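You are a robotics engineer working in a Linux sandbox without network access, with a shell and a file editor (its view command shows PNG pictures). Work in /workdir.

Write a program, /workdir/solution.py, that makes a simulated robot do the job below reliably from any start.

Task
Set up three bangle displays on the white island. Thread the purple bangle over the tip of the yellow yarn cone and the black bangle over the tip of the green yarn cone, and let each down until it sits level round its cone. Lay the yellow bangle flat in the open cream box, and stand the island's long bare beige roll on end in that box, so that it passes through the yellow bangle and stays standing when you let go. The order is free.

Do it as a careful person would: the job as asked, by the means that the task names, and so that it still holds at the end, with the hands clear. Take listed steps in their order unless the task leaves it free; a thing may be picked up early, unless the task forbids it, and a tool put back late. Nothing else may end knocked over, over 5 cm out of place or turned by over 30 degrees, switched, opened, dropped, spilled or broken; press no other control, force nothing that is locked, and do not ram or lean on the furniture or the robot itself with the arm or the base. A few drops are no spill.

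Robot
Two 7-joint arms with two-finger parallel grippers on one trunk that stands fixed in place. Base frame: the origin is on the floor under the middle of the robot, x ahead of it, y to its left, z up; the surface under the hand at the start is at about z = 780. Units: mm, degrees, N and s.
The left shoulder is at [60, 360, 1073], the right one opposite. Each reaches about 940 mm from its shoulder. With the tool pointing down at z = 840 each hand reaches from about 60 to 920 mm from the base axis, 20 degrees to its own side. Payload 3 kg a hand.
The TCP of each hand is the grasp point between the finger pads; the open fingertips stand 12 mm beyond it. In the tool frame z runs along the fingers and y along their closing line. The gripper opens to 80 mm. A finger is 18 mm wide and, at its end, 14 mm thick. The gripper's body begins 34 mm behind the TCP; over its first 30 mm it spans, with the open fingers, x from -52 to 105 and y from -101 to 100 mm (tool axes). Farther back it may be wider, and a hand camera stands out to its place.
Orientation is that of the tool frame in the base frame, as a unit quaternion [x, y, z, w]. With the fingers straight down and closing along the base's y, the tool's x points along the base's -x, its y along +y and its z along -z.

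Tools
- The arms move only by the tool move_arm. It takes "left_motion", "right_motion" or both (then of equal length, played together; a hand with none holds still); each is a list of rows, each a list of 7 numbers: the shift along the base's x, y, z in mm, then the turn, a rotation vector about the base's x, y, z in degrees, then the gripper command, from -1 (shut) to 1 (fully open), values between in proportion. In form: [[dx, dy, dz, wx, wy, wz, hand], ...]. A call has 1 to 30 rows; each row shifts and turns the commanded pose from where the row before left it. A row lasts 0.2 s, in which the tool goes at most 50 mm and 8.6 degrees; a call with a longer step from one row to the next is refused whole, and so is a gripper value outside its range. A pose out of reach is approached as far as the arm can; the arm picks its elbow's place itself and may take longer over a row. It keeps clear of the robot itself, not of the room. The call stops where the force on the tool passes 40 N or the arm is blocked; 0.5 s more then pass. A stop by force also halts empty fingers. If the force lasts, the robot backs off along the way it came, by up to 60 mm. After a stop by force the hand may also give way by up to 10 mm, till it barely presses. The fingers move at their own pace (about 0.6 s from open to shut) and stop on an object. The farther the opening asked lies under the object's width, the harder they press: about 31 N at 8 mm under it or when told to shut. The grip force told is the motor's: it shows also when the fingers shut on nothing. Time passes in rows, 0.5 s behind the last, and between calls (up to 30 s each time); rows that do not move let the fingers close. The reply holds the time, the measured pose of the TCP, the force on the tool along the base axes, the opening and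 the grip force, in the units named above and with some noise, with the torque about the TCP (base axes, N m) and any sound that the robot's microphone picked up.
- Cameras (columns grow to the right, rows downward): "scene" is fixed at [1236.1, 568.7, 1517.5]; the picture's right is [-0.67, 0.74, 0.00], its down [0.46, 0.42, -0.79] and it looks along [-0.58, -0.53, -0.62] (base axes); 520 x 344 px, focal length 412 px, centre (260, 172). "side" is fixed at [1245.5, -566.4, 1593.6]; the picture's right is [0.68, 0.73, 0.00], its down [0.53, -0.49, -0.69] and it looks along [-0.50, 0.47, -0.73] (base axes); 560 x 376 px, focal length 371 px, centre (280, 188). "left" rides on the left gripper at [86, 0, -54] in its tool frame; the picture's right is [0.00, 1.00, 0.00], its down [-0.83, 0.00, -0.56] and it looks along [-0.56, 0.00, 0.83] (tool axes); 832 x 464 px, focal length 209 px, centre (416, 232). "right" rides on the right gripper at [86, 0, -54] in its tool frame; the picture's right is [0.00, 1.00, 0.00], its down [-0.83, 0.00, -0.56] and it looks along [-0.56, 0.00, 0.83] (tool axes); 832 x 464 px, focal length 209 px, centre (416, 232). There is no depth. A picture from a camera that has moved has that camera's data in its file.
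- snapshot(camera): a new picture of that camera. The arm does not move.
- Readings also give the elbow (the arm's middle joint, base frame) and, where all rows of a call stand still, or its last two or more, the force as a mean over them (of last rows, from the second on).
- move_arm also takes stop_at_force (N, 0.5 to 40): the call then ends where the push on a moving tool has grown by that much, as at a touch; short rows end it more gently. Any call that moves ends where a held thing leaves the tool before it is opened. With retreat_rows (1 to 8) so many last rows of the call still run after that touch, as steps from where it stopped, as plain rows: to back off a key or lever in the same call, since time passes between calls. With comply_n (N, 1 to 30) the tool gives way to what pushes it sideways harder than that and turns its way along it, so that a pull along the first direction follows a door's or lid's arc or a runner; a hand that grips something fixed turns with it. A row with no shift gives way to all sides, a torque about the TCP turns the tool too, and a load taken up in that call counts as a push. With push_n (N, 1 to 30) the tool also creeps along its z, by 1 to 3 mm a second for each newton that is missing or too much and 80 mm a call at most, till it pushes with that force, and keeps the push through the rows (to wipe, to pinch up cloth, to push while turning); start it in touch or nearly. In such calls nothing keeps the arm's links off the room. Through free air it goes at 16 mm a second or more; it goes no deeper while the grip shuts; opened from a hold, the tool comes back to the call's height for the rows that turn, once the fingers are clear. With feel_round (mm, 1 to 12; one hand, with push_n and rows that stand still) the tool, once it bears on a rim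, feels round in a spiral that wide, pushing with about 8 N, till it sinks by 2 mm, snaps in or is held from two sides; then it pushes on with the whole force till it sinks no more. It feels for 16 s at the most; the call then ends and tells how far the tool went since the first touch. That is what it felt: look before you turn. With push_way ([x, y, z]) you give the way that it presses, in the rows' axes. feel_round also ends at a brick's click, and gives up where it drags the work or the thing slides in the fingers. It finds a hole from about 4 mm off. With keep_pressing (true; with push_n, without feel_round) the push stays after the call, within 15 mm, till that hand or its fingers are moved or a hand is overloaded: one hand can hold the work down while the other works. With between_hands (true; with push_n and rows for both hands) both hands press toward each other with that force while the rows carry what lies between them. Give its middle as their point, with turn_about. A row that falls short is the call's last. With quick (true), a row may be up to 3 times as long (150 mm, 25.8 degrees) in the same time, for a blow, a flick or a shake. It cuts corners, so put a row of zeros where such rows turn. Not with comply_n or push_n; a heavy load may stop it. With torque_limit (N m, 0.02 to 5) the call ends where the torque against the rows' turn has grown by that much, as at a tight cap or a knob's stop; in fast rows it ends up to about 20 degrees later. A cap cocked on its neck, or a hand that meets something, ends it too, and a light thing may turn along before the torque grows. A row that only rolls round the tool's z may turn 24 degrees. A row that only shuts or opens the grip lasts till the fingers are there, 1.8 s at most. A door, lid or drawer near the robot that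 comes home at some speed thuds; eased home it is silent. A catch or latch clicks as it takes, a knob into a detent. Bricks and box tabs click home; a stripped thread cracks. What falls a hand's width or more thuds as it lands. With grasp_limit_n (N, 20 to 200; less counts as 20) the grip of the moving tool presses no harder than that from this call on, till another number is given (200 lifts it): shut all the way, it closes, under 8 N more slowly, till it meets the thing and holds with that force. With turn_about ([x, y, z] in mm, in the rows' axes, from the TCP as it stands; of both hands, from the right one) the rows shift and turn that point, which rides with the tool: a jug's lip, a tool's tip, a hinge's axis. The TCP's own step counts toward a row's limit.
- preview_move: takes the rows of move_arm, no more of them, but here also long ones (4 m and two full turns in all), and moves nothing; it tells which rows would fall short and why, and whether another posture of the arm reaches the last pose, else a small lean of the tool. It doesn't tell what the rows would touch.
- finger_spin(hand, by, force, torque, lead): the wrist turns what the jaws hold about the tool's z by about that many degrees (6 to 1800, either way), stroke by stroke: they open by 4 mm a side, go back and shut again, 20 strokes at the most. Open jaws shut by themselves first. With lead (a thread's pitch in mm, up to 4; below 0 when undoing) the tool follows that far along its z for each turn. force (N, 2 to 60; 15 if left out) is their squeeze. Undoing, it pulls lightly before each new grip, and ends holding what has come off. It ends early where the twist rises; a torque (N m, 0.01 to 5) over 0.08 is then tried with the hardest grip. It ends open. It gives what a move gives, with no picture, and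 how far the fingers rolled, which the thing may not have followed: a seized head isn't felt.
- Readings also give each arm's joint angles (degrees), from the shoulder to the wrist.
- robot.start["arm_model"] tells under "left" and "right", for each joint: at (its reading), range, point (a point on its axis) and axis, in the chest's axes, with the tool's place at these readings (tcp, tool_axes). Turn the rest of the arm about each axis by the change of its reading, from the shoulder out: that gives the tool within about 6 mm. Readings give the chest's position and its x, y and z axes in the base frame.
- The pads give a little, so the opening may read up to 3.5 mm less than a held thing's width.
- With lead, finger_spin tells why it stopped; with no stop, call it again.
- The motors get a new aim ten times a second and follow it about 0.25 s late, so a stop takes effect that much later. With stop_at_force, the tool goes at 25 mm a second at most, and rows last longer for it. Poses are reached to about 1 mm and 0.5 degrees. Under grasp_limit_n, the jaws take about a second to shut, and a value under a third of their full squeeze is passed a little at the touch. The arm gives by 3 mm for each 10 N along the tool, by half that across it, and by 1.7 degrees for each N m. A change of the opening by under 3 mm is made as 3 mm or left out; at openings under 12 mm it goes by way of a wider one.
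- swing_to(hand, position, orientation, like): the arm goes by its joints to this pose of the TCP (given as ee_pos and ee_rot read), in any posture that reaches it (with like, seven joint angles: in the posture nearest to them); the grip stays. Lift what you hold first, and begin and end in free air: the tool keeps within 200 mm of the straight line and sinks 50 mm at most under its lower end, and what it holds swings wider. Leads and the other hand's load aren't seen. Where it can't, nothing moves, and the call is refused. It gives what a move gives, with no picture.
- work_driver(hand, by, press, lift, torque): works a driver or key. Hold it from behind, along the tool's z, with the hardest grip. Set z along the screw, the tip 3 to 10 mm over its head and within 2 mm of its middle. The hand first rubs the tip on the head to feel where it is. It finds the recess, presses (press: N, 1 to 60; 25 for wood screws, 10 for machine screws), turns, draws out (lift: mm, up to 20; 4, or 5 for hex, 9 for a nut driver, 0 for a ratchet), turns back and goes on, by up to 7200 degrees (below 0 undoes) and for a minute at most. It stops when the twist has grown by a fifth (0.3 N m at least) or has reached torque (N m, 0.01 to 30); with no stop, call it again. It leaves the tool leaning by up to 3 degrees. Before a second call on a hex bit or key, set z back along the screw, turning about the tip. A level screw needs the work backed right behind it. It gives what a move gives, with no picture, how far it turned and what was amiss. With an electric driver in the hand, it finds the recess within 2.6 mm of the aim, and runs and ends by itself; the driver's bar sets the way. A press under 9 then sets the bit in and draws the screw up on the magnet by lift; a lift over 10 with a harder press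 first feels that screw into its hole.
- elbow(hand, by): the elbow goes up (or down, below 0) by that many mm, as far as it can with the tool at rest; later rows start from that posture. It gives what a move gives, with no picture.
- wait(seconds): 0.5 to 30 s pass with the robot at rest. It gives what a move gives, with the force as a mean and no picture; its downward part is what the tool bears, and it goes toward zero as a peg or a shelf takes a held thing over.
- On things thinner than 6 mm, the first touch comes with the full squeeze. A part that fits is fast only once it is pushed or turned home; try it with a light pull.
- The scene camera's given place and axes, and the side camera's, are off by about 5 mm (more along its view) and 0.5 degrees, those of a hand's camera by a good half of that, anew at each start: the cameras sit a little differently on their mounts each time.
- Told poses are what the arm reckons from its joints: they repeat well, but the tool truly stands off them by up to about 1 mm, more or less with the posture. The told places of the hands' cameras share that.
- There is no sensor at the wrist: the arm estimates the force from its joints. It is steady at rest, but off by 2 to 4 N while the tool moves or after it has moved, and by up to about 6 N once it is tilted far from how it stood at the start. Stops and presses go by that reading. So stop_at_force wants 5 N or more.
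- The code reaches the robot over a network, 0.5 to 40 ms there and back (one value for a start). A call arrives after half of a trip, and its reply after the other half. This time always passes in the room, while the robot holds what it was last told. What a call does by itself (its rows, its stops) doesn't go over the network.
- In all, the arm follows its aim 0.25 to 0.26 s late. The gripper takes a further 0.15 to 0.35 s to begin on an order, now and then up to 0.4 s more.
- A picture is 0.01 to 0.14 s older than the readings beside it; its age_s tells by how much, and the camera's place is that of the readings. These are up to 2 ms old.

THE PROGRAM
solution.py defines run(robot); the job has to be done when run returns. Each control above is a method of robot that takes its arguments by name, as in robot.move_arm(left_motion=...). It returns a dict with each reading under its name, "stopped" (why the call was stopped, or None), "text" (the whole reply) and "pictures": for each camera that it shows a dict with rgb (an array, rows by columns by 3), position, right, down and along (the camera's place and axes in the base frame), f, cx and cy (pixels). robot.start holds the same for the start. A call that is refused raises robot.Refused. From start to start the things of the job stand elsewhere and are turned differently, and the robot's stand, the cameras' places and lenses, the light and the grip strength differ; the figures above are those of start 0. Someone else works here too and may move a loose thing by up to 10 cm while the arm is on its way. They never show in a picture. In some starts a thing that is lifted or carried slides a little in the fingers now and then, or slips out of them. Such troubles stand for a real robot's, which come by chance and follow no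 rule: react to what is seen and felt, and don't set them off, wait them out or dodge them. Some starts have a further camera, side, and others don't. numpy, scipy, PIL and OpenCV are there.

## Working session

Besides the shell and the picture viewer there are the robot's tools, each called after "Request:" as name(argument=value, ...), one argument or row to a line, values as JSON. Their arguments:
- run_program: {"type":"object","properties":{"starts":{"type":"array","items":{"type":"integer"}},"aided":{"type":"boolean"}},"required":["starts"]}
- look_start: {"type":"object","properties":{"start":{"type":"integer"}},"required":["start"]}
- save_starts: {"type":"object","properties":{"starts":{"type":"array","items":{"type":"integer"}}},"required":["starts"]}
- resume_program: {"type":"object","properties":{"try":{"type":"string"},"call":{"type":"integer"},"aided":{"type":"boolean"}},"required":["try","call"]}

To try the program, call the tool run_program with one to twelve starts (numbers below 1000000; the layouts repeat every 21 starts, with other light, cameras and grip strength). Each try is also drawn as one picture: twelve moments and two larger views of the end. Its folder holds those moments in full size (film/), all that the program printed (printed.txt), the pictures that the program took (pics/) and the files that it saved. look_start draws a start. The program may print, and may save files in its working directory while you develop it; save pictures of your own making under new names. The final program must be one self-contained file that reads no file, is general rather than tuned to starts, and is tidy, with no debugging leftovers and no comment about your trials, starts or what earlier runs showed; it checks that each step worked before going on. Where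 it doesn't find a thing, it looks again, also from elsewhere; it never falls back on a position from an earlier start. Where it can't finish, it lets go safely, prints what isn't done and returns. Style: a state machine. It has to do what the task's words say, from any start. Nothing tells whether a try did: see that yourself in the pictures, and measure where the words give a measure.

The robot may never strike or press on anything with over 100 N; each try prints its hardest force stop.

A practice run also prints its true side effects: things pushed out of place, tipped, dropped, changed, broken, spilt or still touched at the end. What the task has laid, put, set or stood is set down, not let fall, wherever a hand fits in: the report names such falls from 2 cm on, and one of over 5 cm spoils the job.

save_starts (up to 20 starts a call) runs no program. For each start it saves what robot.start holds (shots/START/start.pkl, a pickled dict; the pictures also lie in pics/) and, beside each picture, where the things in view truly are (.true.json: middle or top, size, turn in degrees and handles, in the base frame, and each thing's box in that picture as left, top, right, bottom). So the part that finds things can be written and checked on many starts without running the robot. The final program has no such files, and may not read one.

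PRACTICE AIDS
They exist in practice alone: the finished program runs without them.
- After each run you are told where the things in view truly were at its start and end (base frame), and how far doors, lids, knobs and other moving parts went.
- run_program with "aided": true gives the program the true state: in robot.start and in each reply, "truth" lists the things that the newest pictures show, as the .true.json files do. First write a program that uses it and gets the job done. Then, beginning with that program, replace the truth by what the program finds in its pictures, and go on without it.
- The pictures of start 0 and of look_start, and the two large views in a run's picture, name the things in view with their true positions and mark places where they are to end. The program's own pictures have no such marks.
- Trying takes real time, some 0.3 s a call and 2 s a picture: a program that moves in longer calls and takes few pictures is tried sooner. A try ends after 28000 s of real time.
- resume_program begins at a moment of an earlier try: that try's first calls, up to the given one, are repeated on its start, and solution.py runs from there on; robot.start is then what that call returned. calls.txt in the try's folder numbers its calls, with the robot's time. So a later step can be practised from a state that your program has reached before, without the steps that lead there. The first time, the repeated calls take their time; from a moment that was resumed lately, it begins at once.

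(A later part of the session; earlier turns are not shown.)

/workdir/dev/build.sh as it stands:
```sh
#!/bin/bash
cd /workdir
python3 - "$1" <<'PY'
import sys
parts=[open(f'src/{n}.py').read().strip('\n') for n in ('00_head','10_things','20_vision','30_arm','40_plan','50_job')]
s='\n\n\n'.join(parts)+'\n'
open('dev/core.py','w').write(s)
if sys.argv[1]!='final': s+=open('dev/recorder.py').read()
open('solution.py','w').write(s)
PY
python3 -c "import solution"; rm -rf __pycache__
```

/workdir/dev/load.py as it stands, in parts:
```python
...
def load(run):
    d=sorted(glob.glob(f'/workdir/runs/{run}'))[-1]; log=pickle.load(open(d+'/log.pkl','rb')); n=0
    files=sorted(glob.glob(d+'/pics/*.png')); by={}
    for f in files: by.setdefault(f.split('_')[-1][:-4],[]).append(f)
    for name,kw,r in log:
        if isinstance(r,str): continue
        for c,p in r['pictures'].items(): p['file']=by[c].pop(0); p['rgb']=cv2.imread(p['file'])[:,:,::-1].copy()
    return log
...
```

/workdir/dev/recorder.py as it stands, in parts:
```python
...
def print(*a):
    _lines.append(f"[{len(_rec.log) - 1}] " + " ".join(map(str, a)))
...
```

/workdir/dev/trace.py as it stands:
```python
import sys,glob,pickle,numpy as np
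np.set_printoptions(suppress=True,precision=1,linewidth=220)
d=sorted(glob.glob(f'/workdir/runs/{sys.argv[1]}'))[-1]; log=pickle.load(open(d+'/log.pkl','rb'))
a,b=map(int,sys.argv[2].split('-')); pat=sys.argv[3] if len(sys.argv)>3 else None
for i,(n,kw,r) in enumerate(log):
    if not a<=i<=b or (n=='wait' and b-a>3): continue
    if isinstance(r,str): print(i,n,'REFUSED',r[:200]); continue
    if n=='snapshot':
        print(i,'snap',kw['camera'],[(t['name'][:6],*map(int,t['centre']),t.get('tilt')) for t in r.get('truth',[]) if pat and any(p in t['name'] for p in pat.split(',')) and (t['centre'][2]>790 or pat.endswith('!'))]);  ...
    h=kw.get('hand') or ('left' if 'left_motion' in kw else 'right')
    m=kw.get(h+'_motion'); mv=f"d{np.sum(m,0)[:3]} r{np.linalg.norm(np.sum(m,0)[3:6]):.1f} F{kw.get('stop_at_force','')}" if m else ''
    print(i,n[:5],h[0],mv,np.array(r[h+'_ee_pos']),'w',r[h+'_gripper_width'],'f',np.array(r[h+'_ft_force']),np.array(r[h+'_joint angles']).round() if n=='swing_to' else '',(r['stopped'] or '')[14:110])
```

View /workdir/v/ends.png

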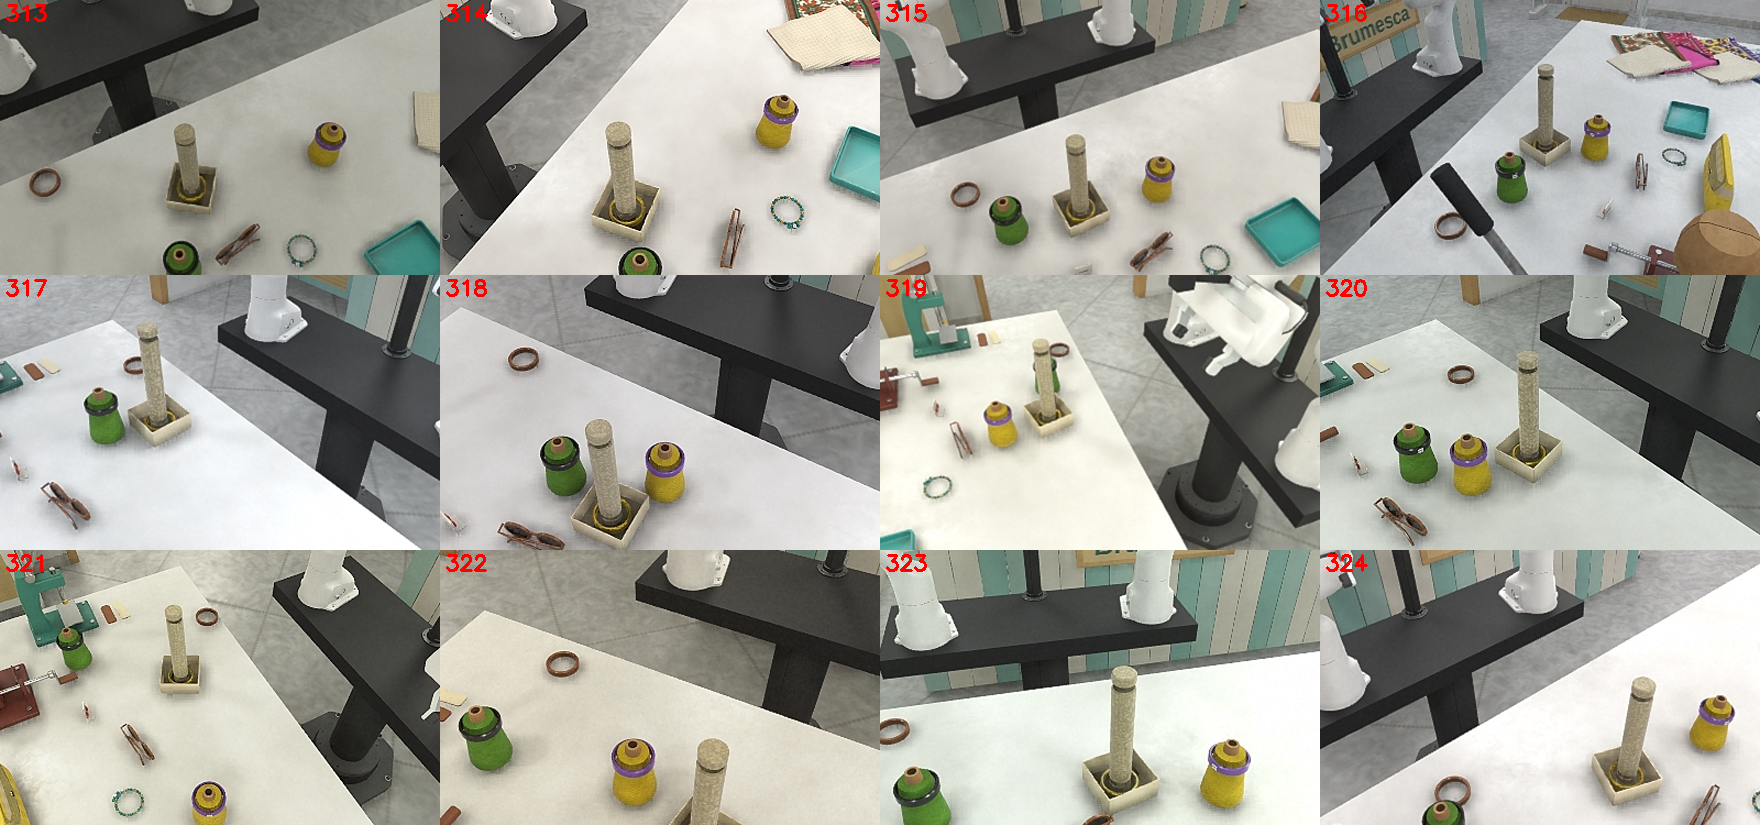

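View /workdir/runs/017_start314/film.png

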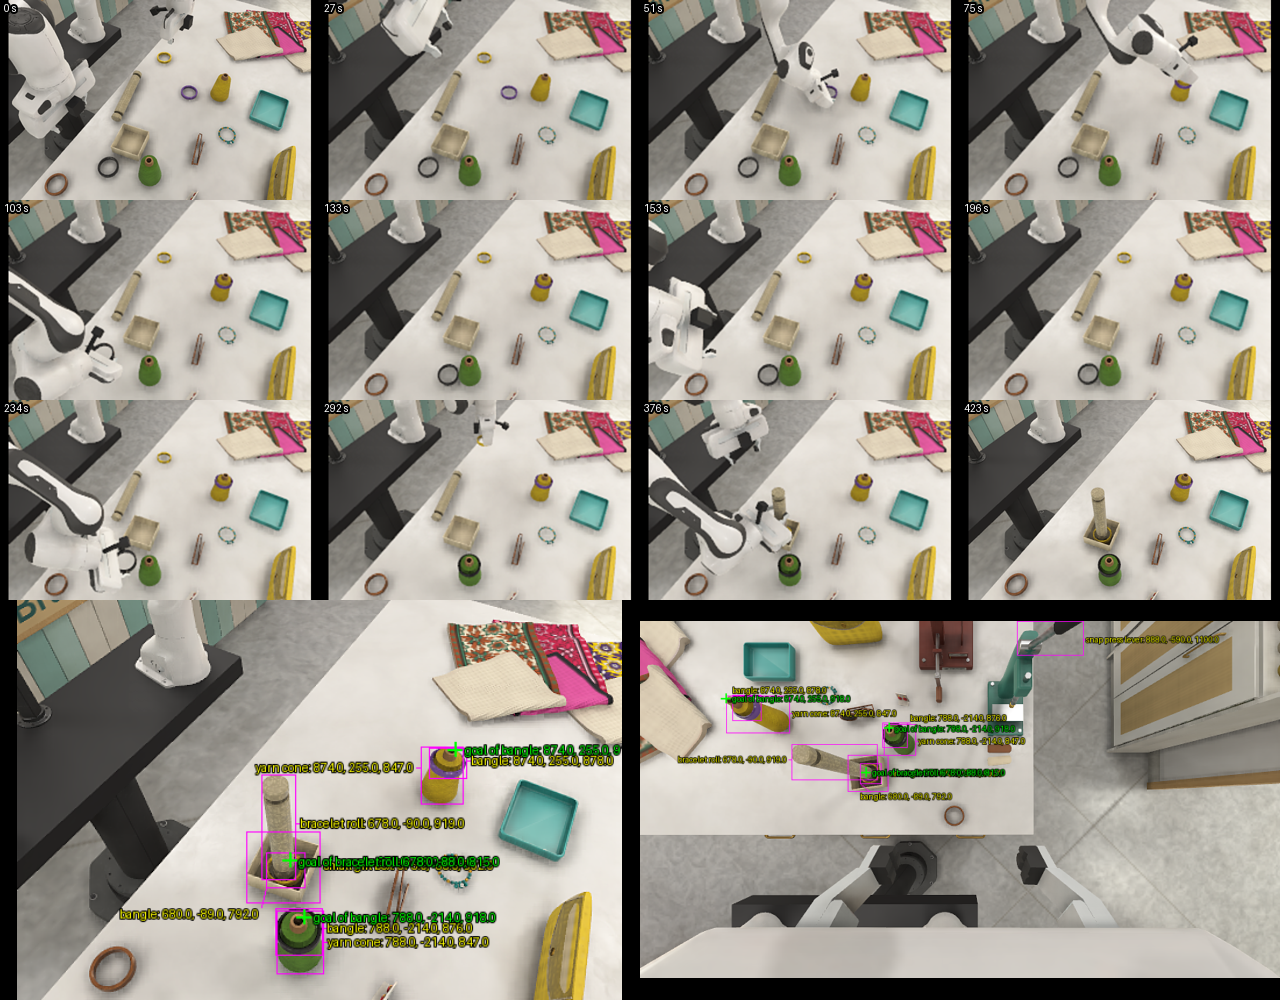

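Request:
run_program(
  starts=[325,326,327,328,329,330,331,332,333],
)

```text
start 325: the program ran to its end; ended at 305 s after 211 calls; force stops 0; side effects: none; picture: runs/018_start325/film.png
truly, at the start (base frame, mm): bangle middle [665.0, 466.0, 788.0], turned 83.0 degrees; yarn cone middle [635.0, 315.0, 847.0], turned -36.0 degrees; bangle middle [526.0, -487.0, 788.0], turned 51.0 degrees; yarn cone middle [739.0, -425.0, 847.0], turned -74.0 degrees; bangle middle [673.0, 192.0, 788.0], turned -147.0 degrees; small gift box middle [651.0, 20.0, 802.0], turned -23.0 degrees; bracelet roll middle [698.0, -142.0, 801.0], turned -2.0 degrees; bangle middle [529.0, -350.0, 788.0], turned -90.0 degrees; leather tab middle [730.0, -520.0, 782.0], turned -84.0 degrees; island ribbon drawer middle [616.0, -418.0, 653.0], slid to 0.0 (shut 0.0, open 336.0)
truly, at the end (base frame, mm): bangle middle [635.0, 315.0, 876.0], turned 70.0 degrees; yarn cone middle [635.0, 315.0, 847.0], turned -36.0 degrees; bangle middle [739.0, -425.0, 877.0], turned 152.0 degrees; yarn cone middle [739.0, -425.0, 847.0], turned -74.0 degrees; bangle middle [653.0, 20.0, 792.0], turned -176.0 degrees; small gift box middle [651.0, 20.0, 802.0], turned -23.0 degrees; bracelet roll middle [652.0, 19.0, 919.0], turned -165.0 degrees; snap press lever middle [888.0, -540.0, 1100.0], turned to -0.0 degrees (shut 0.0, open 48.0)
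truly, parts that move: island ribbon drawer slides from 0 (shut) to 336 (open) mm: 0 at the start, 0 to 0 on the way, 0 at the end; snap press lever turns from 0 (shut) to 48 (open) degrees: -0 at the start, -0 to -0 on the way, -0 at the end; snap press ram slides from 0 (shut) to 40 (open) mm: -0 at the start, -0 to -0 on the way, -0 at the end; island bracelet drawer slides from 0 (shut) to 336 (open) mm: 0 at the start, 0 to 0 on the way, 0 at the end; island shell drawer slides from 0 (shut) to 336 (open) mm: 0 at the start, 0 to 0 on the way, 0 at the end; hat stretcher crank turns from 0 (shut) to 360 (open) degrees: 0 at the start, 0 to 0 on the way, 0 at the end
Done: the purple bangle level round the yellow cone.
Done: the black bangle level round the green cone.
Done: the yellow bangle flat in the box.
Done: the roll on end in the box, through the yellow bangle.

start 326: the program ran to its end; ended at 287 s after 198 calls; force stops 0; side effects: none; picture: runs/018_start326/film.png
truly, at the start (base frame, mm): bangle middle [842.0, 312.0, 788.0], turned 100.0 degrees; yarn cone middle [709.0, 173.0, 847.0], turned 179.0 degrees; bangle middle [638.0, -128.0, 788.0], turned -83.0 degrees; yarn cone middle [924.0, -425.0, 847.0], turned 127.0 degrees; bangle middle [542.0, 287.0, 788.0], turned -24.0 degrees; small gift box middle [571.0, -273.0, 802.0], turned 173.0 degrees; bracelet roll middle [471.0, -228.0, 801.0], turned -89.0 degrees; bangle middle [580.0, -430.0, 788.0], turned -90.0 degrees; leather tab middle [730.0, -570.0, 782.0], turned -84.0 degrees; snap press lever middle [888.0, -590.0, 1100.0], turned to -0.0 degrees (shut 0.0, open 48.0)
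truly, at the end (base frame, mm): bangle middle [709.0, 173.0, 878.0], turned 69.0 degrees; yarn cone middle [708.0, 173.0, 847.0], turned 179.0 degrees; bangle middle [925.0, -426.0, 876.0], turned -86.0 degrees; yarn cone middle [925.0, -426.0, 847.0], turned 125.0 degrees; bangle middle [571.0, -274.0, 792.0], turned -98.0 degrees; small gift box middle [571.0, -273.0, 802.0], turned 173.0 degrees; bracelet roll middle [571.0, -275.0, 919.0], turned -49.0 degrees; snap press lever middle [888.0, -590.0, 1100.0], turned to -0.0 degrees (shut 0.0, open 48.0)
truly, parts that move: snap press lever turns from 0 (shut) to 48 (open) degrees: -0 at the start, -0 to -0 on the way, -0 at the end; snap press ram slides from 0 (shut) to 40 (open) mm: -0 at the start, -0 to -0 on the way, -0 at the end; island bracelet drawer slides from 0 (shut) to 336 (open) mm: 0 at the start, 0 to 0 on the way, 0 at the end; island shell drawer slides from 0 (shut) to 336 (open) mm: 0 at the start, 0 to 0 on the way, 0 at the end; hat stretcher crank turns from 0 (shut) to 360 (open) degrees: 0 at the start, 0 to 0 on the way, 0 at the end; island ribbon drawer slides from 0 (shut) to 336 (open) mm: 0 at the start, 0 to 0 on the way, 0 at the end; hat stretcher block slides from -22 (shut) to 0 (open) mm: 0 at the start, 0 to 0 on the way, 0 at the end; hat stretcher nut slides from -1 (shut) to 26 (open) mm: 0 at the start, 0 to 0 on the way, 0 at the end
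Done: the purple bangle level round the yellow cone.
Done: the black bangle level round the green cone.
Done: the yellow bangle flat in the box.
Done: the roll on end in the box, through the yellow bangle.

start 327: the program ran to its end; ended at 344 s after 239 calls; force stops 0; side effects: none; picture: runs/018_start327/film.png
truly, at the start (base frame, mm): bangle middle [667.0, 330.0, 788.0], turned 14.0 degrees; yarn cone middle [861.0, 149.0, 847.0], turned 130.0 degrees; bangle middle [875.0, -374.0, 788.0], turned -30.0 degrees; yarn cone middle [845.0, -536.0, 847.0], turned 24.0 degrees; bangle middle [501.0, 35.0, 788.0], turned 28.0 degrees; small gift box middle [855.0, -184.0, 802.0], turned 10.0 degrees; bracelet roll middle [571.0, -183.0, 801.0], turned 100.0 degrees; bangle middle [621.0, -450.0, 788.0], turned -90.0 degrees
truly, at the end (base frame, mm): bangle middle [861.0, 149.0, 877.0], turned -22.0 degrees; yarn cone middle [861.0, 149.0, 847.0], turned 130.0 degrees; bangle middle [845.0, -536.0, 877.0], turned -52.0 degrees; yarn cone middle [845.0, -536.0, 847.0], turned 23.0 degrees; bangle middle [856.0, -185.0, 792.0], turned 88.0 degrees; small gift box middle [855.0, -184.0, 802.0], turned 10.0 degrees; bracelet roll middle [862.0, -184.0, 919.0], turned 70.0 degrees
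truly, parts that move: snap press lever turns from 0 (shut) to 48 (open) degrees: -0 at the start, -0 to -0 on the way, -0 at the end; snap press ram slides from 0 (shut) to 40 (open) mm: -0 at the start, -0 to -0 on the way, -0 at the end; island bracelet drawer slides from 0 (shut) to 336 (open) mm: 0 at the start, 0 to 0 on the way, 0 at the end; island shell drawer slides from 0 (shut) to 336 (open) mm: 0 at the start, 0 to 0 on the way, 0 at the end; hat stretcher crank turns from 0 (shut) to 360 (open) degrees: 0 at the start, 0 to 0 on the way, 0 at the end; hat stretcher block slides from -22 (shut) to 0 (open) mm: 0 at the start, 0 to 0 on the way, 0 at the end; hat stretcher nut slides from -1 (shut) to 26 (open) mm: 0 at the start, 0 to 0 on the way, 0 at the end; island ribbon drawer slides from 0 (shut) to 336 (open) mm: 0 at the start, 0 to 0 on the way, 0 at the end
Setback: the roll is not in the right hand.
Done: the purple bangle level round the yellow cone.
Done: the black bangle level round the green cone.
Done: the yellow bangle flat in the box.
Done: the roll on end in the box, through the yellow bangle.

start 328: the program ran to its end; ended at 286 s after 200 calls; force stops 0; side effects: none; picture: runs/018_start328/film.png
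truly, at the start (base frame, mm): bangle middle [780.0, 336.0, 788.0], turned -86.0 degrees; yarn cone middle [635.0, 288.0, 847.0], turned -161.0 degrees; bangle middle [773.0, -119.0, 788.0], turned 8.0 degrees; yarn cone middle [659.0, -144.0, 847.0], turned 84.0 degrees; bangle middle [492.0, 313.0, 788.0], turned -27.0 degrees; small gift box middle [676.0, 17.0, 802.0], turned -169.0 degrees; bracelet roll middle [479.0, 106.0, 801.0], turned 85.0 degrees; bangle middle [530.0, -350.0, 788.0], turned -90.0 degrees; island bracelet drawer middle [616.0, 408.0, 653.0], slid to 0.0 (shut 0.0, open 336.0); snap press lever middle [888.0, -540.0, 1100.0], turned to -0.0 degrees (shut 0.0, open 48.0); earring holder middle [948.0, -160.0, 800.0], turned -100.0 degrees; sunglasses middle [910.0, 2.0, 804.0], turned -78.0 degrees
truly, at the end (base frame, mm): bangle middle [635.0, 288.0, 878.0], turned -106.0 degrees; yarn cone middle [635.0, 288.0, 847.0], turned -161.0 degrees; bangle middle [659.0, -144.0, 877.0], turned 22.0 degrees; yarn cone middle [659.0, -144.0, 847.0], turned 84.0 degrees; bangle middle [673.0, 16.0, 792.0], turned -35.0 degrees; small gift box middle [676.0, 17.0, 802.0], turned -169.0 degrees; bracelet roll middle [673.0, 15.0, 919.0], turned -168.0 degrees; snap press lever middle [888.0, -540.0, 1100.0], turned to -0.0 degrees (shut 0.0, open 48.0)
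truly, parts that move: island bracelet drawer slides from 0 (shut) to 336 (open) mm: 0 at the start, 0 to 0 on the way, 0 at the end; snap press lever turns from 0 (shut) to 48 (open) degrees: -0 at the start, -0 to -0 on the way, -0 at the end; snap press ram slides from 0 (shut) to 40 (open) mm: -0 at the start, -0 to -0 on the way, -0 at the end; island shell drawer slides from 0 (shut) to 336 (open) mm: 0 at the start, 0 to 0 on the way, 0 at the end; hat stretcher crank turns from 0 (shut) to 360 (open) degrees: 0 at the start, 0 to 0 on the way, 0 at the end
Done: the purple bangle level round the yellow cone.
Done: the black bangle level round the green cone.
Done: the yellow bangle flat in the box.
Done: the roll on end in the box, through the yellow bangle.

start 329: the program ran to its end; ended at 301 s after 213 calls; force stops 0; side effects: none; picture: runs/018_start329/film.png
truly, at the start (base frame, mm): bangle middle [765.0, 252.0, 788.0], turned -46.0 degrees; yarn cone middle [906.0, 338.0, 847.0], turned -18.0 degrees; bangle middle [586.0, -156.0, 788.0], turned -180.0 degrees; yarn cone middle [834.0, -302.0, 847.0], turned -173.0 degrees; bangle middle [510.0, 113.0, 788.0], turned -149.0 degrees; small gift box middle [774.0, -49.0, 802.0], turned -144.0 degrees; bracelet roll middle [475.0, -100.0, 801.0], turned -94.0 degrees; bangle middle [511.0, -350.0, 788.0], turned -90.0 degrees
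truly, at the end (base frame, mm): bangle middle [906.0, 337.0, 877.0], turned -65.0 degrees; yarn cone middle [906.0, 337.0, 847.0], turned -19.0 degrees; bangle middle [834.0, -302.0, 876.0], turned 112.0 degrees; yarn cone middle [834.0, -302.0, 847.0], turned -173.0 degrees; bangle middle [774.0, -49.0, 792.0], turned 90.0 degrees; small gift box middle [774.0, -49.0, 802.0], turned -144.0 degrees; bracelet roll middle [773.0, -49.0, 919.0], turned 103.0 degrees; snap press lever middle [888.0, -540.0, 1100.0], turned to -0.0 degrees (shut 0.0, open 48.0)
truly, parts that move: snap press lever turns from 0 (shut) to 48 (open) degrees: -0 at the start, -0 to -0 on the way, -0 at the end; snap press ram slides from 0 (shut) to 40 (open) mm: -0 at the start, -0 to -0 on the way, -0 at the end; island bracelet drawer slides from 0 (shut) to 336 (open) mm: 0 at the start, 0 to 0 on the way, 0 at the end; island shell drawer slides from 0 (shut) to 336 (open) mm: 0 at the start, 0 to 0 on the way, 0 at the end; island ribbon drawer slides from 0 (shut) to 336 (open) mm: 0 at the start, 0 to 0 on the way, 0 at the end; hat stretcher crank turns from 0 (shut) to 360 (open) degrees: 0 at the start, 0 to 0 on the way, 0 at the end; hat stretcher block slides from -22 (shut) to 0 (open) mm: 0 at the start, 0 to 0 on the way, 0 at the end; hat stretcher nut slides from -1 (shut) to 26 (open) mm: 0 at the start, 0 to 0 on the way, 0 at the end
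Done: the purple bangle level round the yellow cone.
Done: the black bangle level round the green cone.
Done: the yellow bangle flat in the box.
Done: the roll on end in the box, through the yellow bangle.

start 330: the program ran to its end; ended at 278 s after 197 calls; force stops 0; side effects: none; picture: runs/018_start330/film.png
truly, at the start (base frame, mm): bangle middle [679.0, 195.0, 788.0], turned 108.0 degrees; yarn cone middle [817.0, 254.0, 847.0], turned 82.0 degrees; bangle middle [654.0, -257.0, 788.0], turned -128.0 degrees; yarn cone middle [918.0, -315.0, 847.0], turned -67.0 degrees; bangle middle [644.0, 412.0, 788.0], turned -54.0 degrees; small gift box middle [795.0, 93.0, 802.0], turned -1.0 degrees; bracelet roll middle [446.0, 109.0, 801.0], turned -71.0 degrees; snap press lever middle [838.0, -440.0, 1100.0], turned to -0.0 degrees (shut 0.0, open 48.0); snap press ram middle [840.0, -440.0, 925.0], slid to -0.0 (shut 0.0, open 40.0); bangle middle [530.0, -297.0, 788.0], turned -90.0 degrees; hat stretcher crank middle [927.0, -195.0, 812.0], turned to 0.0 degrees (shut 0.0, open 360.0); earring holder middle [898.0, -60.0, 800.0], turned -100.0 degrees; leather tab middle [680.0, -420.0, 782.0], turned -84.0 degrees; leather tab middle [725.0, -420.0, 782.0], turned -90.0 degrees
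truly, at the end (base frame, mm): bangle middle [818.0, 254.0, 878.0], turned 149.0 degrees; yarn cone middle [818.0, 254.0, 847.0], turned 82.0 degrees; bangle middle [918.0, -315.0, 877.0], turned -98.0 degrees; yarn cone middle [918.0, -315.0, 847.0], turned -67.0 degrees; bangle middle [796.0, 94.0, 792.0], turned -42.0 degrees; small gift box middle [795.0, 93.0, 802.0], turned -1.0 degrees; bracelet roll middle [794.0, 96.0, 919.0], turned 86.0 degrees; snap press lever middle [838.0, -440.0, 1100.0], turned to -0.0 degrees (shut 0.0, open 48.0)
truly, parts that move: snap press lever turns from 0 (shut) to 48 (open) degrees: -0 at the start, -0 to -0 on the way, -0 at the end; snap press ram slides from 0 (shut) to 40 (open) mm: -0 at the start, -0 to -0 on the way, -0 at the end; hat stretcher crank turns from 0 (shut) to 360 (open) degrees: 0 at the start, 0 to 0 on the way, 0 at the end; island shell drawer slides from 0 (shut) to 336 (open) mm: 0 at the start, 0 to 0 on the way, 0 at the end; island bracelet drawer slides from 0 (shut) to 336 (open) mm: 0 at the start, 0 to 0 on the way, 0 at the end; island ribbon drawer slides from 0 (shut) to 336 (open) mm: 0 at the start, 0 to 0 on the way, 0 at the end; hat stretcher block slides from -22 (shut) to 0 (open) mm: 0 at the start, 0 to 0 on the way, 0 at the end; hat stretcher nut slides from -1 (shut) to 26 (open) mm: 0 at the start, 0 to 0 on the way, 0 at the end
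Done: the purple bangle level round the yellow cone.
Done: the black bangle level round the green cone.
Done: the yellow bangle flat in the box.
Done: the roll on end in the box, through the yellow bangle.

start 331: the program ran to its end; ended at 289 s after 200 calls; force stops 0; side effects: none; picture: runs/018_start331/film.png
truly, at the start (base frame, mm): bangle middle [654.0, 241.0, 788.0], turned -11.0 degrees; yarn cone middle [942.0, 298.0, 847.0], turned -62.0 degrees; bangle middle [834.0, -221.0, 788.0], turned 96.0 degrees; yarn cone middle [663.0, -292.0, 847.0], turned 70.0 degrees; bangle middle [552.0, 129.0, 788.0], turned 95.0 degrees; small gift box middle [736.0, 76.0, 802.0], turned -1.0 degrees; bracelet roll middle [470.0, 0.0, 801.0], turned -90.0 degrees; bangle middle [490.0, -300.0, 788.0], turned -90.0 degrees; snap press lever middle [888.0, -490.0, 1100.0], turned to -0.0 degrees (shut 0.0, open 48.0)
truly, at the end (base frame, mm): bangle middle [942.0, 298.0, 878.0], turned 124.0 degrees; yarn cone middle [942.0, 298.0, 847.0], turned -61.0 degrees; bangle middle [663.0, -292.0, 878.0], turned 80.0 degrees; yarn cone middle [663.0, -292.0, 847.0], turned 70.0 degrees; bangle middle [737.0, 76.0, 792.0], turned 126.0 degrees; small gift box middle [736.0, 76.0, 802.0], turned -1.0 degrees; bracelet roll middle [736.0, 77.0, 919.0], turned 26.0 degrees; snap press lever middle [888.0, -490.0, 1100.0], turned to -0.0 degrees (shut 0.0, open 48.0)
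truly, parts that move: snap press lever turns from 0 (shut) to 48 (open) degrees: -0 at the start, -0 to -0 on the way, -0 at the end; snap press ram slides from 0 (shut) to 40 (open) mm: -0 at the start, -0 to -0 on the way, -0 at the end; island bracelet drawer slides from 0 (shut) to 336 (open) mm: 0 at the start, 0 to 0 on the way, 0 at the end; island shell drawer slides from 0 (shut) to 336 (open) mm: 0 at the start, 0 to 0 on the way, 0 at the end; hat stretcher crank turns from 0 (shut) to 360 (open) degrees: 0 at the start, 0 to 0 on the way, 0 at the end; island ribbon drawer slides from 0 (shut) to 336 (open) mm: 0 at the start, 0 to 0 on the way, 0 at the end
Done: the purple bangle level round the yellow cone.
Done: the black bangle level round the green cone.
Done: the yellow bangle flat in the box.
Done: the roll on end in the box, through the yellow bangle.

start 332: the program ran to its end; ended at 319 s after 229 calls; force stops 1, the hardest at 40 N; side effects: none; picture: runs/018_start332/film.png
truly, at the start (base frame, mm): bangle middle [887.0, 384.0, 788.0], turned 130.0 degrees; yarn cone middle [866.0, 197.0, 847.0], turned -12.0 degrees; bangle middle [752.0, -402.0, 788.0], turned -3.0 degrees; yarn cone middle [715.0, -207.0, 847.0], turned -94.0 degrees; bangle middle [735.0, 99.0, 788.0], turned 106.0 degrees; small gift box middle [837.0, -139.0, 802.0], turned -171.0 degrees; bracelet roll middle [607.0, -156.0, 801.0], turned 96.0 degrees; bangle middle [610.0, -350.0, 788.0], turned -90.0 degrees
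truly, at the end (base frame, mm): bangle middle [866.0, 197.0, 878.0], turned 142.0 degrees; yarn cone middle [866.0, 197.0, 847.0], turned -12.0 degrees; bangle middle [714.0, -208.0, 878.0], turned 1.0 degrees; yarn cone middle [714.0, -208.0, 847.0], turned -94.0 degrees; bangle middle [837.0, -140.0, 792.0], turned 75.0 degrees; small gift box middle [837.0, -139.0, 802.0], turned -171.0 degrees; bracelet roll middle [840.0, -141.0, 919.0], turned -56.0 degrees; snap press lever middle [888.0, -540.0, 1100.0], turned to -0.0 degrees (shut 0.0, open 48.0)
truly, parts that move: snap press lever turns from 0 (shut) to 48 (open) degrees: -0 at the start, -0 to -0 on the way, -0 at the end; snap press ram slides from 0 (shut) to 40 (open) mm: -0 at the start, -0 to -0 on the way, -0 at the end; island bracelet drawer slides from 0 (shut) to 336 (open) mm: 0 at the start, 0 to 0 on the way, 0 at the end; island shell drawer slides from 0 (shut) to 336 (open) mm: 0 at the start, 0 to 0 on the way, 0 at the end; hat stretcher crank turns from 0 (shut) to 360 (open) degrees: 0 at the start, 0 to 0 on the way, 0 at the end; island ribbon drawer slides from 0 (shut) to 336 (open) mm: 0 at the start, 0 to 0 on the way, 0 at the end; hat stretcher block slides from -22 (shut) to 0 (open) mm: 0 at the start, 0 to 0 on the way, 0 at the end
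Setback: the roll is not in the right hand.
Done: the purple bangle level round the yellow cone.
Done: the black bangle level round the green cone.
Done: the yellow bangle flat in the box.
Done: the roll on end in the box, through the yellow bangle.

start 333: the program ran to its end; ended at 279 s after 197 calls; force stops 0; side effects: none; picture: runs/018_start333/film.png
truly, at the start (base frame, mm): bangle middle [796.0, 176.0, 788.0], turned 180.0 degrees; yarn cone middle [871.0, -40.0, 847.0], turned -165.0 degrees; bangle middle [868.0, -428.0, 788.0], turned 0.0 degrees; yarn cone middle [660.0, -249.0, 847.0], turned -105.0 degrees; bangle middle [634.0, 279.0, 788.0], turned 158.0 degrees; small gift box middle [723.0, -28.0, 802.0], turned 7.0 degrees; bracelet roll middle [497.0, -245.0, 801.0], turned -81.0 degrees; bangle middle [580.0, -444.0, 788.0], turned -90.0 degrees
truly, at the end (base frame, mm): bangle middle [871.0, -40.0, 879.0], turned -129.0 degrees; yarn cone middle [871.0, -40.0, 847.0], turned -165.0 degrees; bangle middle [660.0, -249.0, 876.0], turned -45.0 degrees; yarn cone middle [660.0, -249.0, 847.0], turned -105.0 degrees; bangle middle [724.0, -28.0, 792.0], turned 156.0 degrees; small gift box middle [723.0, -28.0, 802.0], turned 7.0 degrees; bracelet roll middle [724.0, -29.0, 919.0], turned -142.0 degrees; snap press lever middle [888.0, -590.0, 1100.0], turned to -0.0 degrees (shut 0.0, open 48.0)
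truly, parts that move: snap press lever turns from 0 (shut) to 48 (open) degrees: -0 at the start, -0 to -0 on the way, -0 at the end; snap press ram slides from 0 (shut) to 40 (open) mm: -0 at the start, -0 to -0 on the way, -0 at the end; island bracelet drawer slides from 0 (shut) to 336 (open) mm: 0 at the start, 0 to 0 on the way, 0 at the end; island shell drawer slides from 0 (shut) to 336 (open) mm: 0 at the start, 0 to 0 on the way, 0 at the end; hat stretcher crank turns from 0 (shut) to 360 (open) degrees: 0 at the start, 0 to 0 on the way, 0 at the end; hat stretcher nut slides from -1 (shut) to 26 (open) mm: 0 at the start, 0 to 0 on the way, 0 at the end; hat stretcher block slides from -22 (shut) to 0 (open) mm: 0 at the start, 0 to 0 on the way, 0 at the end; island ribbon drawer slides from 0 (shut) to 336 (open) mm: 0 at the start, 0 to 0 on the way, 0 at the end
Done: the purple bangle level round the yellow cone.
Done: the black bangle level round the green cone.
Done: the yellow bangle flat in the box.
Done: the roll on end in the box, through the yellow bangle.
```

```bash
cd /workdir; grep -n "" runs/018_start332/calls.txt | sed -n '138,170p' | cut -c1-230; ls runs/018_start332/pics | sed -n '28,44p' | tr '\n' ' '; ls runs/018_start332/film | tr '\n' ' '
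```

```text
138:138 194.7 s move_arm
139:139 196.4 s move_arm
140:140 197.9 s move_arm
141:141 198.9 s wait
142:142 203.8 s move_arm
143:143 205.1 s swing_to
144:144 207.1 s swing_to
145:145 209.0 s swing_to
146:146 210.7 s move_arm
147:147 213.2 s swing_to
148:148 214.2 s wait
149:149 214.2 s snapshot
150:150 216.2 s swing_to
151:151 217.2 s wait
152:152 217.2 s snapshot
153:153 218.2 s swing_to
154:154 220.3 s swing_to
155:155 221.3 s wait
156:156 221.3 s snapshot
157:157 223.1 s swing_to
158:158 224.0 s swing_to
159:159 225.0 s wait
160:160 225.0 s snapshot
161:161 227.3 s swing_to
162:162 228.3 s wait
163:163 228.3 s snapshot
164:164 230.6 s swing_to
165:165 231.7 s wait
166:166 231.7 s snapshot
167:167 231.8 s snapshot
168:168 231.8 s snapshot
169:169 237.6 s move_arm
170:170 240.3 s swing_to
042_left.png 045_left.json 045_left.png 052_left.json 052_left.png 057_left.json 057_left.png 062_left.json 062_left.png 067_left.json 067_left.png 073_left.json 073_left.png 082_right.json 082_right.png 085_right.json 085_right.png 00_0s.png 01_22s.png 02_40s.png 03_63s.png 04_81s.png 05_108s.png 06_132s.png 07_167s.png 08_196s.png 09_232s.png 10_274s.png 11_319s.png 
```

```bash
cd /workdir; grep "" runs/018_start332/calls.txt | sed -n '126,143p' | tr '\n' ';'; ls runs/018_start332/pics/*.png | xargs -n1 basename | awk -F_ '$1>125 && $1<200' | tr '\n' ' '; python3 - <<'E'
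import cv2,glob,numpy as np,json
d='runs/018_start332/'
fs=[f for f in sorted(glob.glob(d+'pics/*.png')) if 128<int(f.split('/')[-1][:3])<146]
ims=[cv2.resize(cv2.imread(f),(640,357)) for f in fs[-2:]]
for f in fs[-2:]: print(f,json.load(open(f[:-3]+'json')).get('position'))
ims+=[cv2.resize(cv2.imread(d+'film/'+f),(640,423))[:357] for f in ('08_196s.png','09_232s.png')]
cv2.imwrite('v/s332.png',np.vstack([np.hstack(ims[:2]),np.hstack(ims[2:])]))
E
```

```text
126 172.2 s snapshot;127 174.9 s swing_to;128 176.9 s swing_to;129 179.5 s move_arm;130 184.5 s move_arm;131 186.4 s swing_to;132 188.4 s swing_to;133 189.4 s wait;134 189.4 s snapshot;135 191.2 s move_arm;136 192.2 s wait;137 192.2 s snapshot;138 194.7 s move_arm;139 196.4 s move_arm;140 197.9 s move_arm;141 198.9 s wait;142 203.8 s move_arm;143 205.1 s swing_to;127_right.png 133_right.png 136_right.png 141_right.png 146_right.png 150_right.png 160_right.png 163_right.png 177_left.png 180_left.png 185_left.png 189_right.png 192_right.png 196_right.png 197_scene.png 198_side.png runs/018_start332/pics/136_right.png [909.2, -158.7, 1002.7]
runs/018_start332/pics/141_right.png [906.8, -157.8, 926.9]
```

View /workdir/v/s332.png

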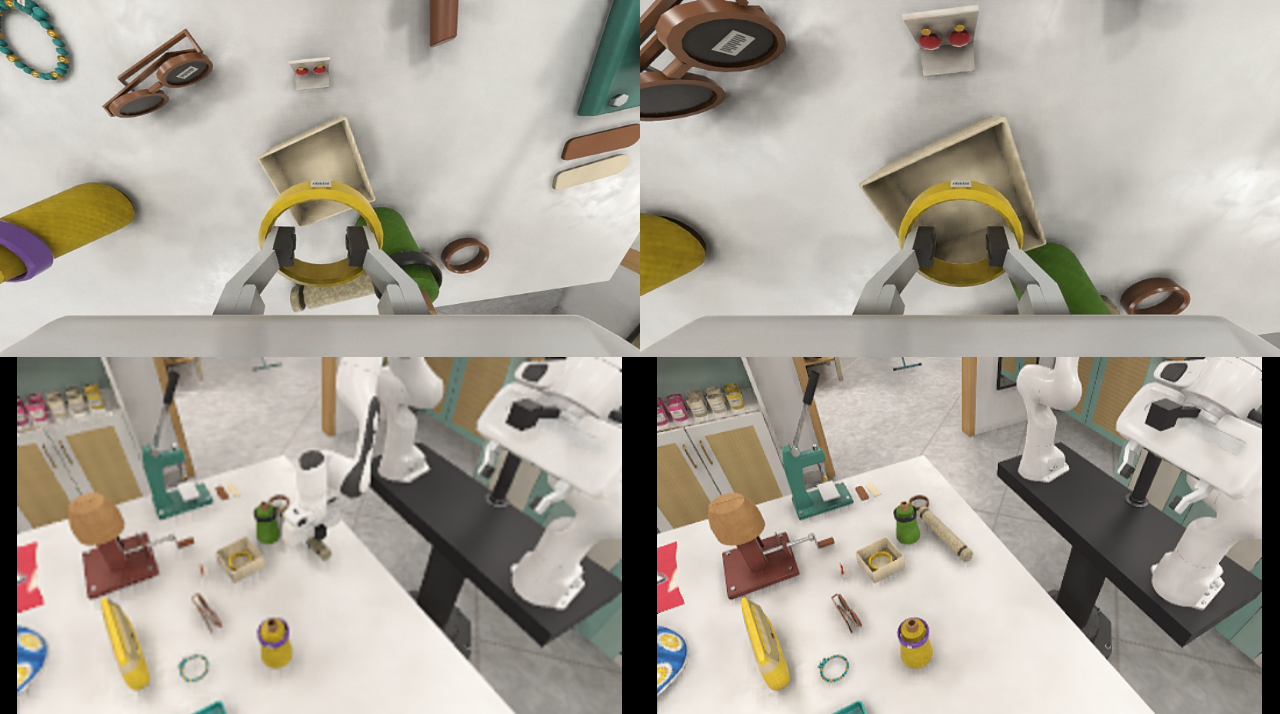

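```bash
cd /workdir; cp solution.py dev/final_v1.py; dev/build.sh; md5sum dev/final_v1.py runs/018_start332/solution.py
```

```text
8debf1cfba755f74a51051d4a1167b72  dev/final_v1.py
8debf1cfba755f74a51051d4a1167b72  runs/018_start332/solution.py
```

Request:
run_program(
  starts=[332],
  aided=true,
)

```text
start 332: the program ran to its end; ended at 328 s after 239 calls; force stops 0; side effects: none; picture: runs/019_start332/film.png
truly, at the start (base frame, mm): bangle middle [887.0, 384.0, 788.0], turned 130.0 degrees; yarn cone middle [866.0, 197.0, 847.0], turned -12.0 degrees; bangle middle [752.0, -402.0, 788.0], turned -3.0 degrees; yarn cone middle [715.0, -207.0, 847.0], turned -94.0 degrees; bangle middle [735.0, 99.0, 788.0], turned 106.0 degrees; small gift box middle [837.0, -139.0, 802.0], turned -171.0 degrees; bracelet roll middle [607.0, -156.0, 801.0], turned 96.0 degrees; bangle middle [610.0, -350.0, 788.0], turned -90.0 degrees
truly, at the end (base frame, mm): bangle middle [866.0, 197.0, 878.0], turned 143.0 degrees; yarn cone middle [866.0, 197.0, 847.0], turned -11.0 degrees; bangle middle [715.0, -208.0, 878.0], turned -8.0 degrees; yarn cone middle [715.0, -207.0, 847.0], turned -95.0 degrees; bangle middle [839.0, -140.0, 792.0], turned 164.0 degrees; small gift box middle [837.0, -139.0, 802.0], turned -171.0 degrees; bracelet roll middle [842.0, -141.0, 919.0], turned -72.0 degrees; snap press lever middle [888.0, -540.0, 1100.0], turned to -0.0 degrees (shut 0.0, open 48.0)
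truly, parts that move: snap press lever turns from 0 (shut) to 48 (open) degrees: -0 at the start, -0 to -0 on the way, -0 at the end; snap press ram slides from 0 (shut) to 40 (open) mm: -0 at the start, -0 to -0 on the way, -0 at the end; island bracelet drawer slides from 0 (shut) to 336 (open) mm: 0 at the start, 0 to 0 on the way, 0 at the end; island shell drawer slides from 0 (shut) to 336 (open) mm: 0 at the start, 0 to 0 on the way, 0 at the end; hat stretcher crank turns from 0 (shut) to 360 (open) degrees: 0 at the start, 0 to 0 on the way, 0 at the end; island ribbon drawer slides from 0 (shut) to 336 (open) mm: 0 at the start, 0 to 0 on the way, 0 at the end; hat stretcher block slides from -22 (shut) to 0 (open) mm: 0 at the start, 0 to 0 on the way, 0 at the end
[151] Setback: the roll is not in the right hand.
```

```bash
cd /workdir; cat > solution.py <<'E'
def run(robot):
    s = robot.start
    print(s.get("stopped"))
    print({k: s[k] for k in ("t", "right_ee_pos", "right_ft_force", "right_gripper_width", "right_finger_force") if k in s})
    print(s.get("text", "")[:700])
E
python3 dev/trace.py 019_start332 146-152 'bracelet roll' | cut -c1-260
```

```text
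146 move_ r d[ -1.5  -2.1 -80.2] r0.1 F [ 601.3 -101.4  842.4] w 74.0 f [-0.1 -0.5 -0.2]  
148 snap right [('bracel', 607, -156, 801, 0)]
149 move_ r d[ -0.2   0.9 -40.3] r0.1 F6 [ 600.9 -100.2  802.1] w 74.0 f [ 0.4  0.8 -0.8]  
150 move_ r d[0. 0. 0.] r0.0 F [ 600.9 -100.1  802. ] w 40.8 f [ 0.5  0.7 -1.1]  
151 move_ r d[  0.   0. 110.] r0.0 F [ 600.7 -100.2  859.7] w 0.0 f [ 0.1  0.5 -1.4]   5 (right hand): the held thing left the tool; the commanded pose is now the measured one
```

Request:
resume_program(
  try="018_start332",
  call=140,
)

```text
start 332: the program ran to its end; ended at 198 s after 0 calls; force stops 1, the hardest at 40 N; side effects: none; picture: runs/020_start332/film.png
truly, at the start (base frame, mm): bangle middle [887.0, 384.0, 788.0], turned 130.0 degrees; yarn cone middle [866.0, 197.0, 847.0], turned -12.0 degrees; bangle middle [752.0, -402.0, 788.0], turned -3.0 degrees; yarn cone middle [715.0, -207.0, 847.0], turned -94.0 degrees; bangle middle [735.0, 99.0, 788.0], turned 106.0 degrees; small gift box middle [837.0, -139.0, 802.0], turned -171.0 degrees; bracelet roll middle [607.0, -156.0, 801.0], turned 96.0 degrees; bangle middle [610.0, -350.0, 788.0], turned -90.0 degrees
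truly, at the end (base frame, mm): bangle middle [866.0, 197.0, 878.0], turned 142.0 degrees; yarn cone middle [866.0, 197.0, 847.0], turned -12.0 degrees; bangle middle [714.0, -208.0, 878.0], turned 1.0 degrees; yarn cone middle [714.0, -208.0, 847.0], turned -94.0 degrees; bangle middle [837.0, -140.0, 792.0], turned 75.0 degrees; small gift box middle [837.0, -139.0, 802.0], turned -171.0 degrees; bracelet roll middle [609.0, -150.0, 801.0], turned 97.0 degrees; island shell drawer middle [616.0, -5.0, 653.0], slid to 0.0 (shut 0.0, open 336.0); bangle middle [610.0, -350.0, 788.0], turned -90.0 degrees; earring holder middle [948.0, -160.0, 800.0], turned -100.0 degrees; island ribbon drawer middle [616.0, -418.0, 653.0], slid to 0.0 (shut 0.0, open 336.0); sunglasses middle [990.0, 2.0, 804.0], turned -78.0 degrees; hat stretcher crank middle [977.0, -295.0, 812.0], turned to 0.0 degrees (shut 0.0, open 360.0); leather tab middle [730.0, -520.0, 782.0], turned -84.0 degrees
truly, parts that move: snap press lever turns from 0 (shut) to 48 (open) degrees: -0 at the start, -0 to -0 on the way, -0 at the end; snap press ram slides from 0 (shut) to 40 (open) mm: -0 at the start, -0 to -0 on the way, -0 at the end; island bracelet drawer slides from 0 (shut) to 336 (open) mm: 0 at the start, 0 to 0 on the way, 0 at the end; island shell drawer slides from 0 (shut) to 336 (open) mm: 0 at the start, 0 to 0 on the way, 0 at the end; hat stretcher crank turns from 0 (shut) to 360 (open) degrees: 0 at the start, 0 to 0 on the way, 0 at the end; island ribbon drawer slides from 0 (shut) to 336 (open) mm: 0 at the start, 0 to 0 on the way, 0 at the end; hat stretcher block slides from -22 (shut) to 0 (open) mm: 0 at the start, 0 to 0 on the way, 0 at the end; hat stretcher nut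 slides from -1 (shut) to 26 (open) mm: 0 at the start, 0 to 0 on the way, 0 at the end
stopped in row 6 (right hand): the held thing left the tool; the commanded pose is now the measured one
{'t': 197.9, 'right_ee_pos': [601.0, -99.8, 876.8], 'right_ft_force': [0.6, 0.4, -0.5], 'right_gripper_width': 32.0, 'right_finger_force': 0.2}
t: 197.9
left_ee_pos: [540.3, 419.2, 1289.6]
left_ee_rot: [0.956, -0.001, 0.295, -0.001]
left_ft_force: [-0.3, 1.7, 0.4]
left_moment: [-0.09, -0.2, 0.06]
left_gripper_width: 80.0
left_finger_force: 0.0
left_joint angles: [14.5, -33.7, -17.8, 129.9, -10.4, 48.4, -179.2]
left_elbow: [-40.0, 412.2, 1379.1]
right_ee_pos: [601.0, -99.8, 876.8]
right_ee_rot: [0.746, -0.666, 0.002, -0.001]
right_ft_force: [0.6, 0.4, -0.5]
right_moment: [0.07, 0.01, 0.05]
right_gripper_width: 32.0
right_finger_force: 0.2
right_joint angles: [26.2, 24.1, -0.5, 116.5, 0.1, 39.2, -70.8]
right_elbow: [244.0, -270.0, 1327.8]
right joints allow a turn about the tool's z of: [220.0, -170.0]
chest position: [-0.1, -0.0, 107
```

```bash
cd /workdir && cp dev/final_v1.py solution.py && md5sum solution.py && wc solution.py && ls runs | tail -40 && ls runs/018_start332
```

```text
8debf1cfba755f74a51051d4a1167b72  solution.py
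 1543  8050 69475 solution.py
015_start92
015_start93
015_start94
015_start96
015_start97
016_start301
016_start302
016_start303
016_start304
016_start305
016_start306
016_start307
016_start308
016_start309
016_start310
016_start311
016_start312
017_start313
017_start314
017_start315
017_start316
017_start317
017_start318
017_start319
017_start320
017_start321
017_start322
017_start323
017_start324
018_start325
018_start326
018_start327
018_start328
018_start329
018_start330
018_start331
018_start332
018_start333
019_start332
020_start332
calls.txt
film
film.png
pics
printed.txt
solution.py
```

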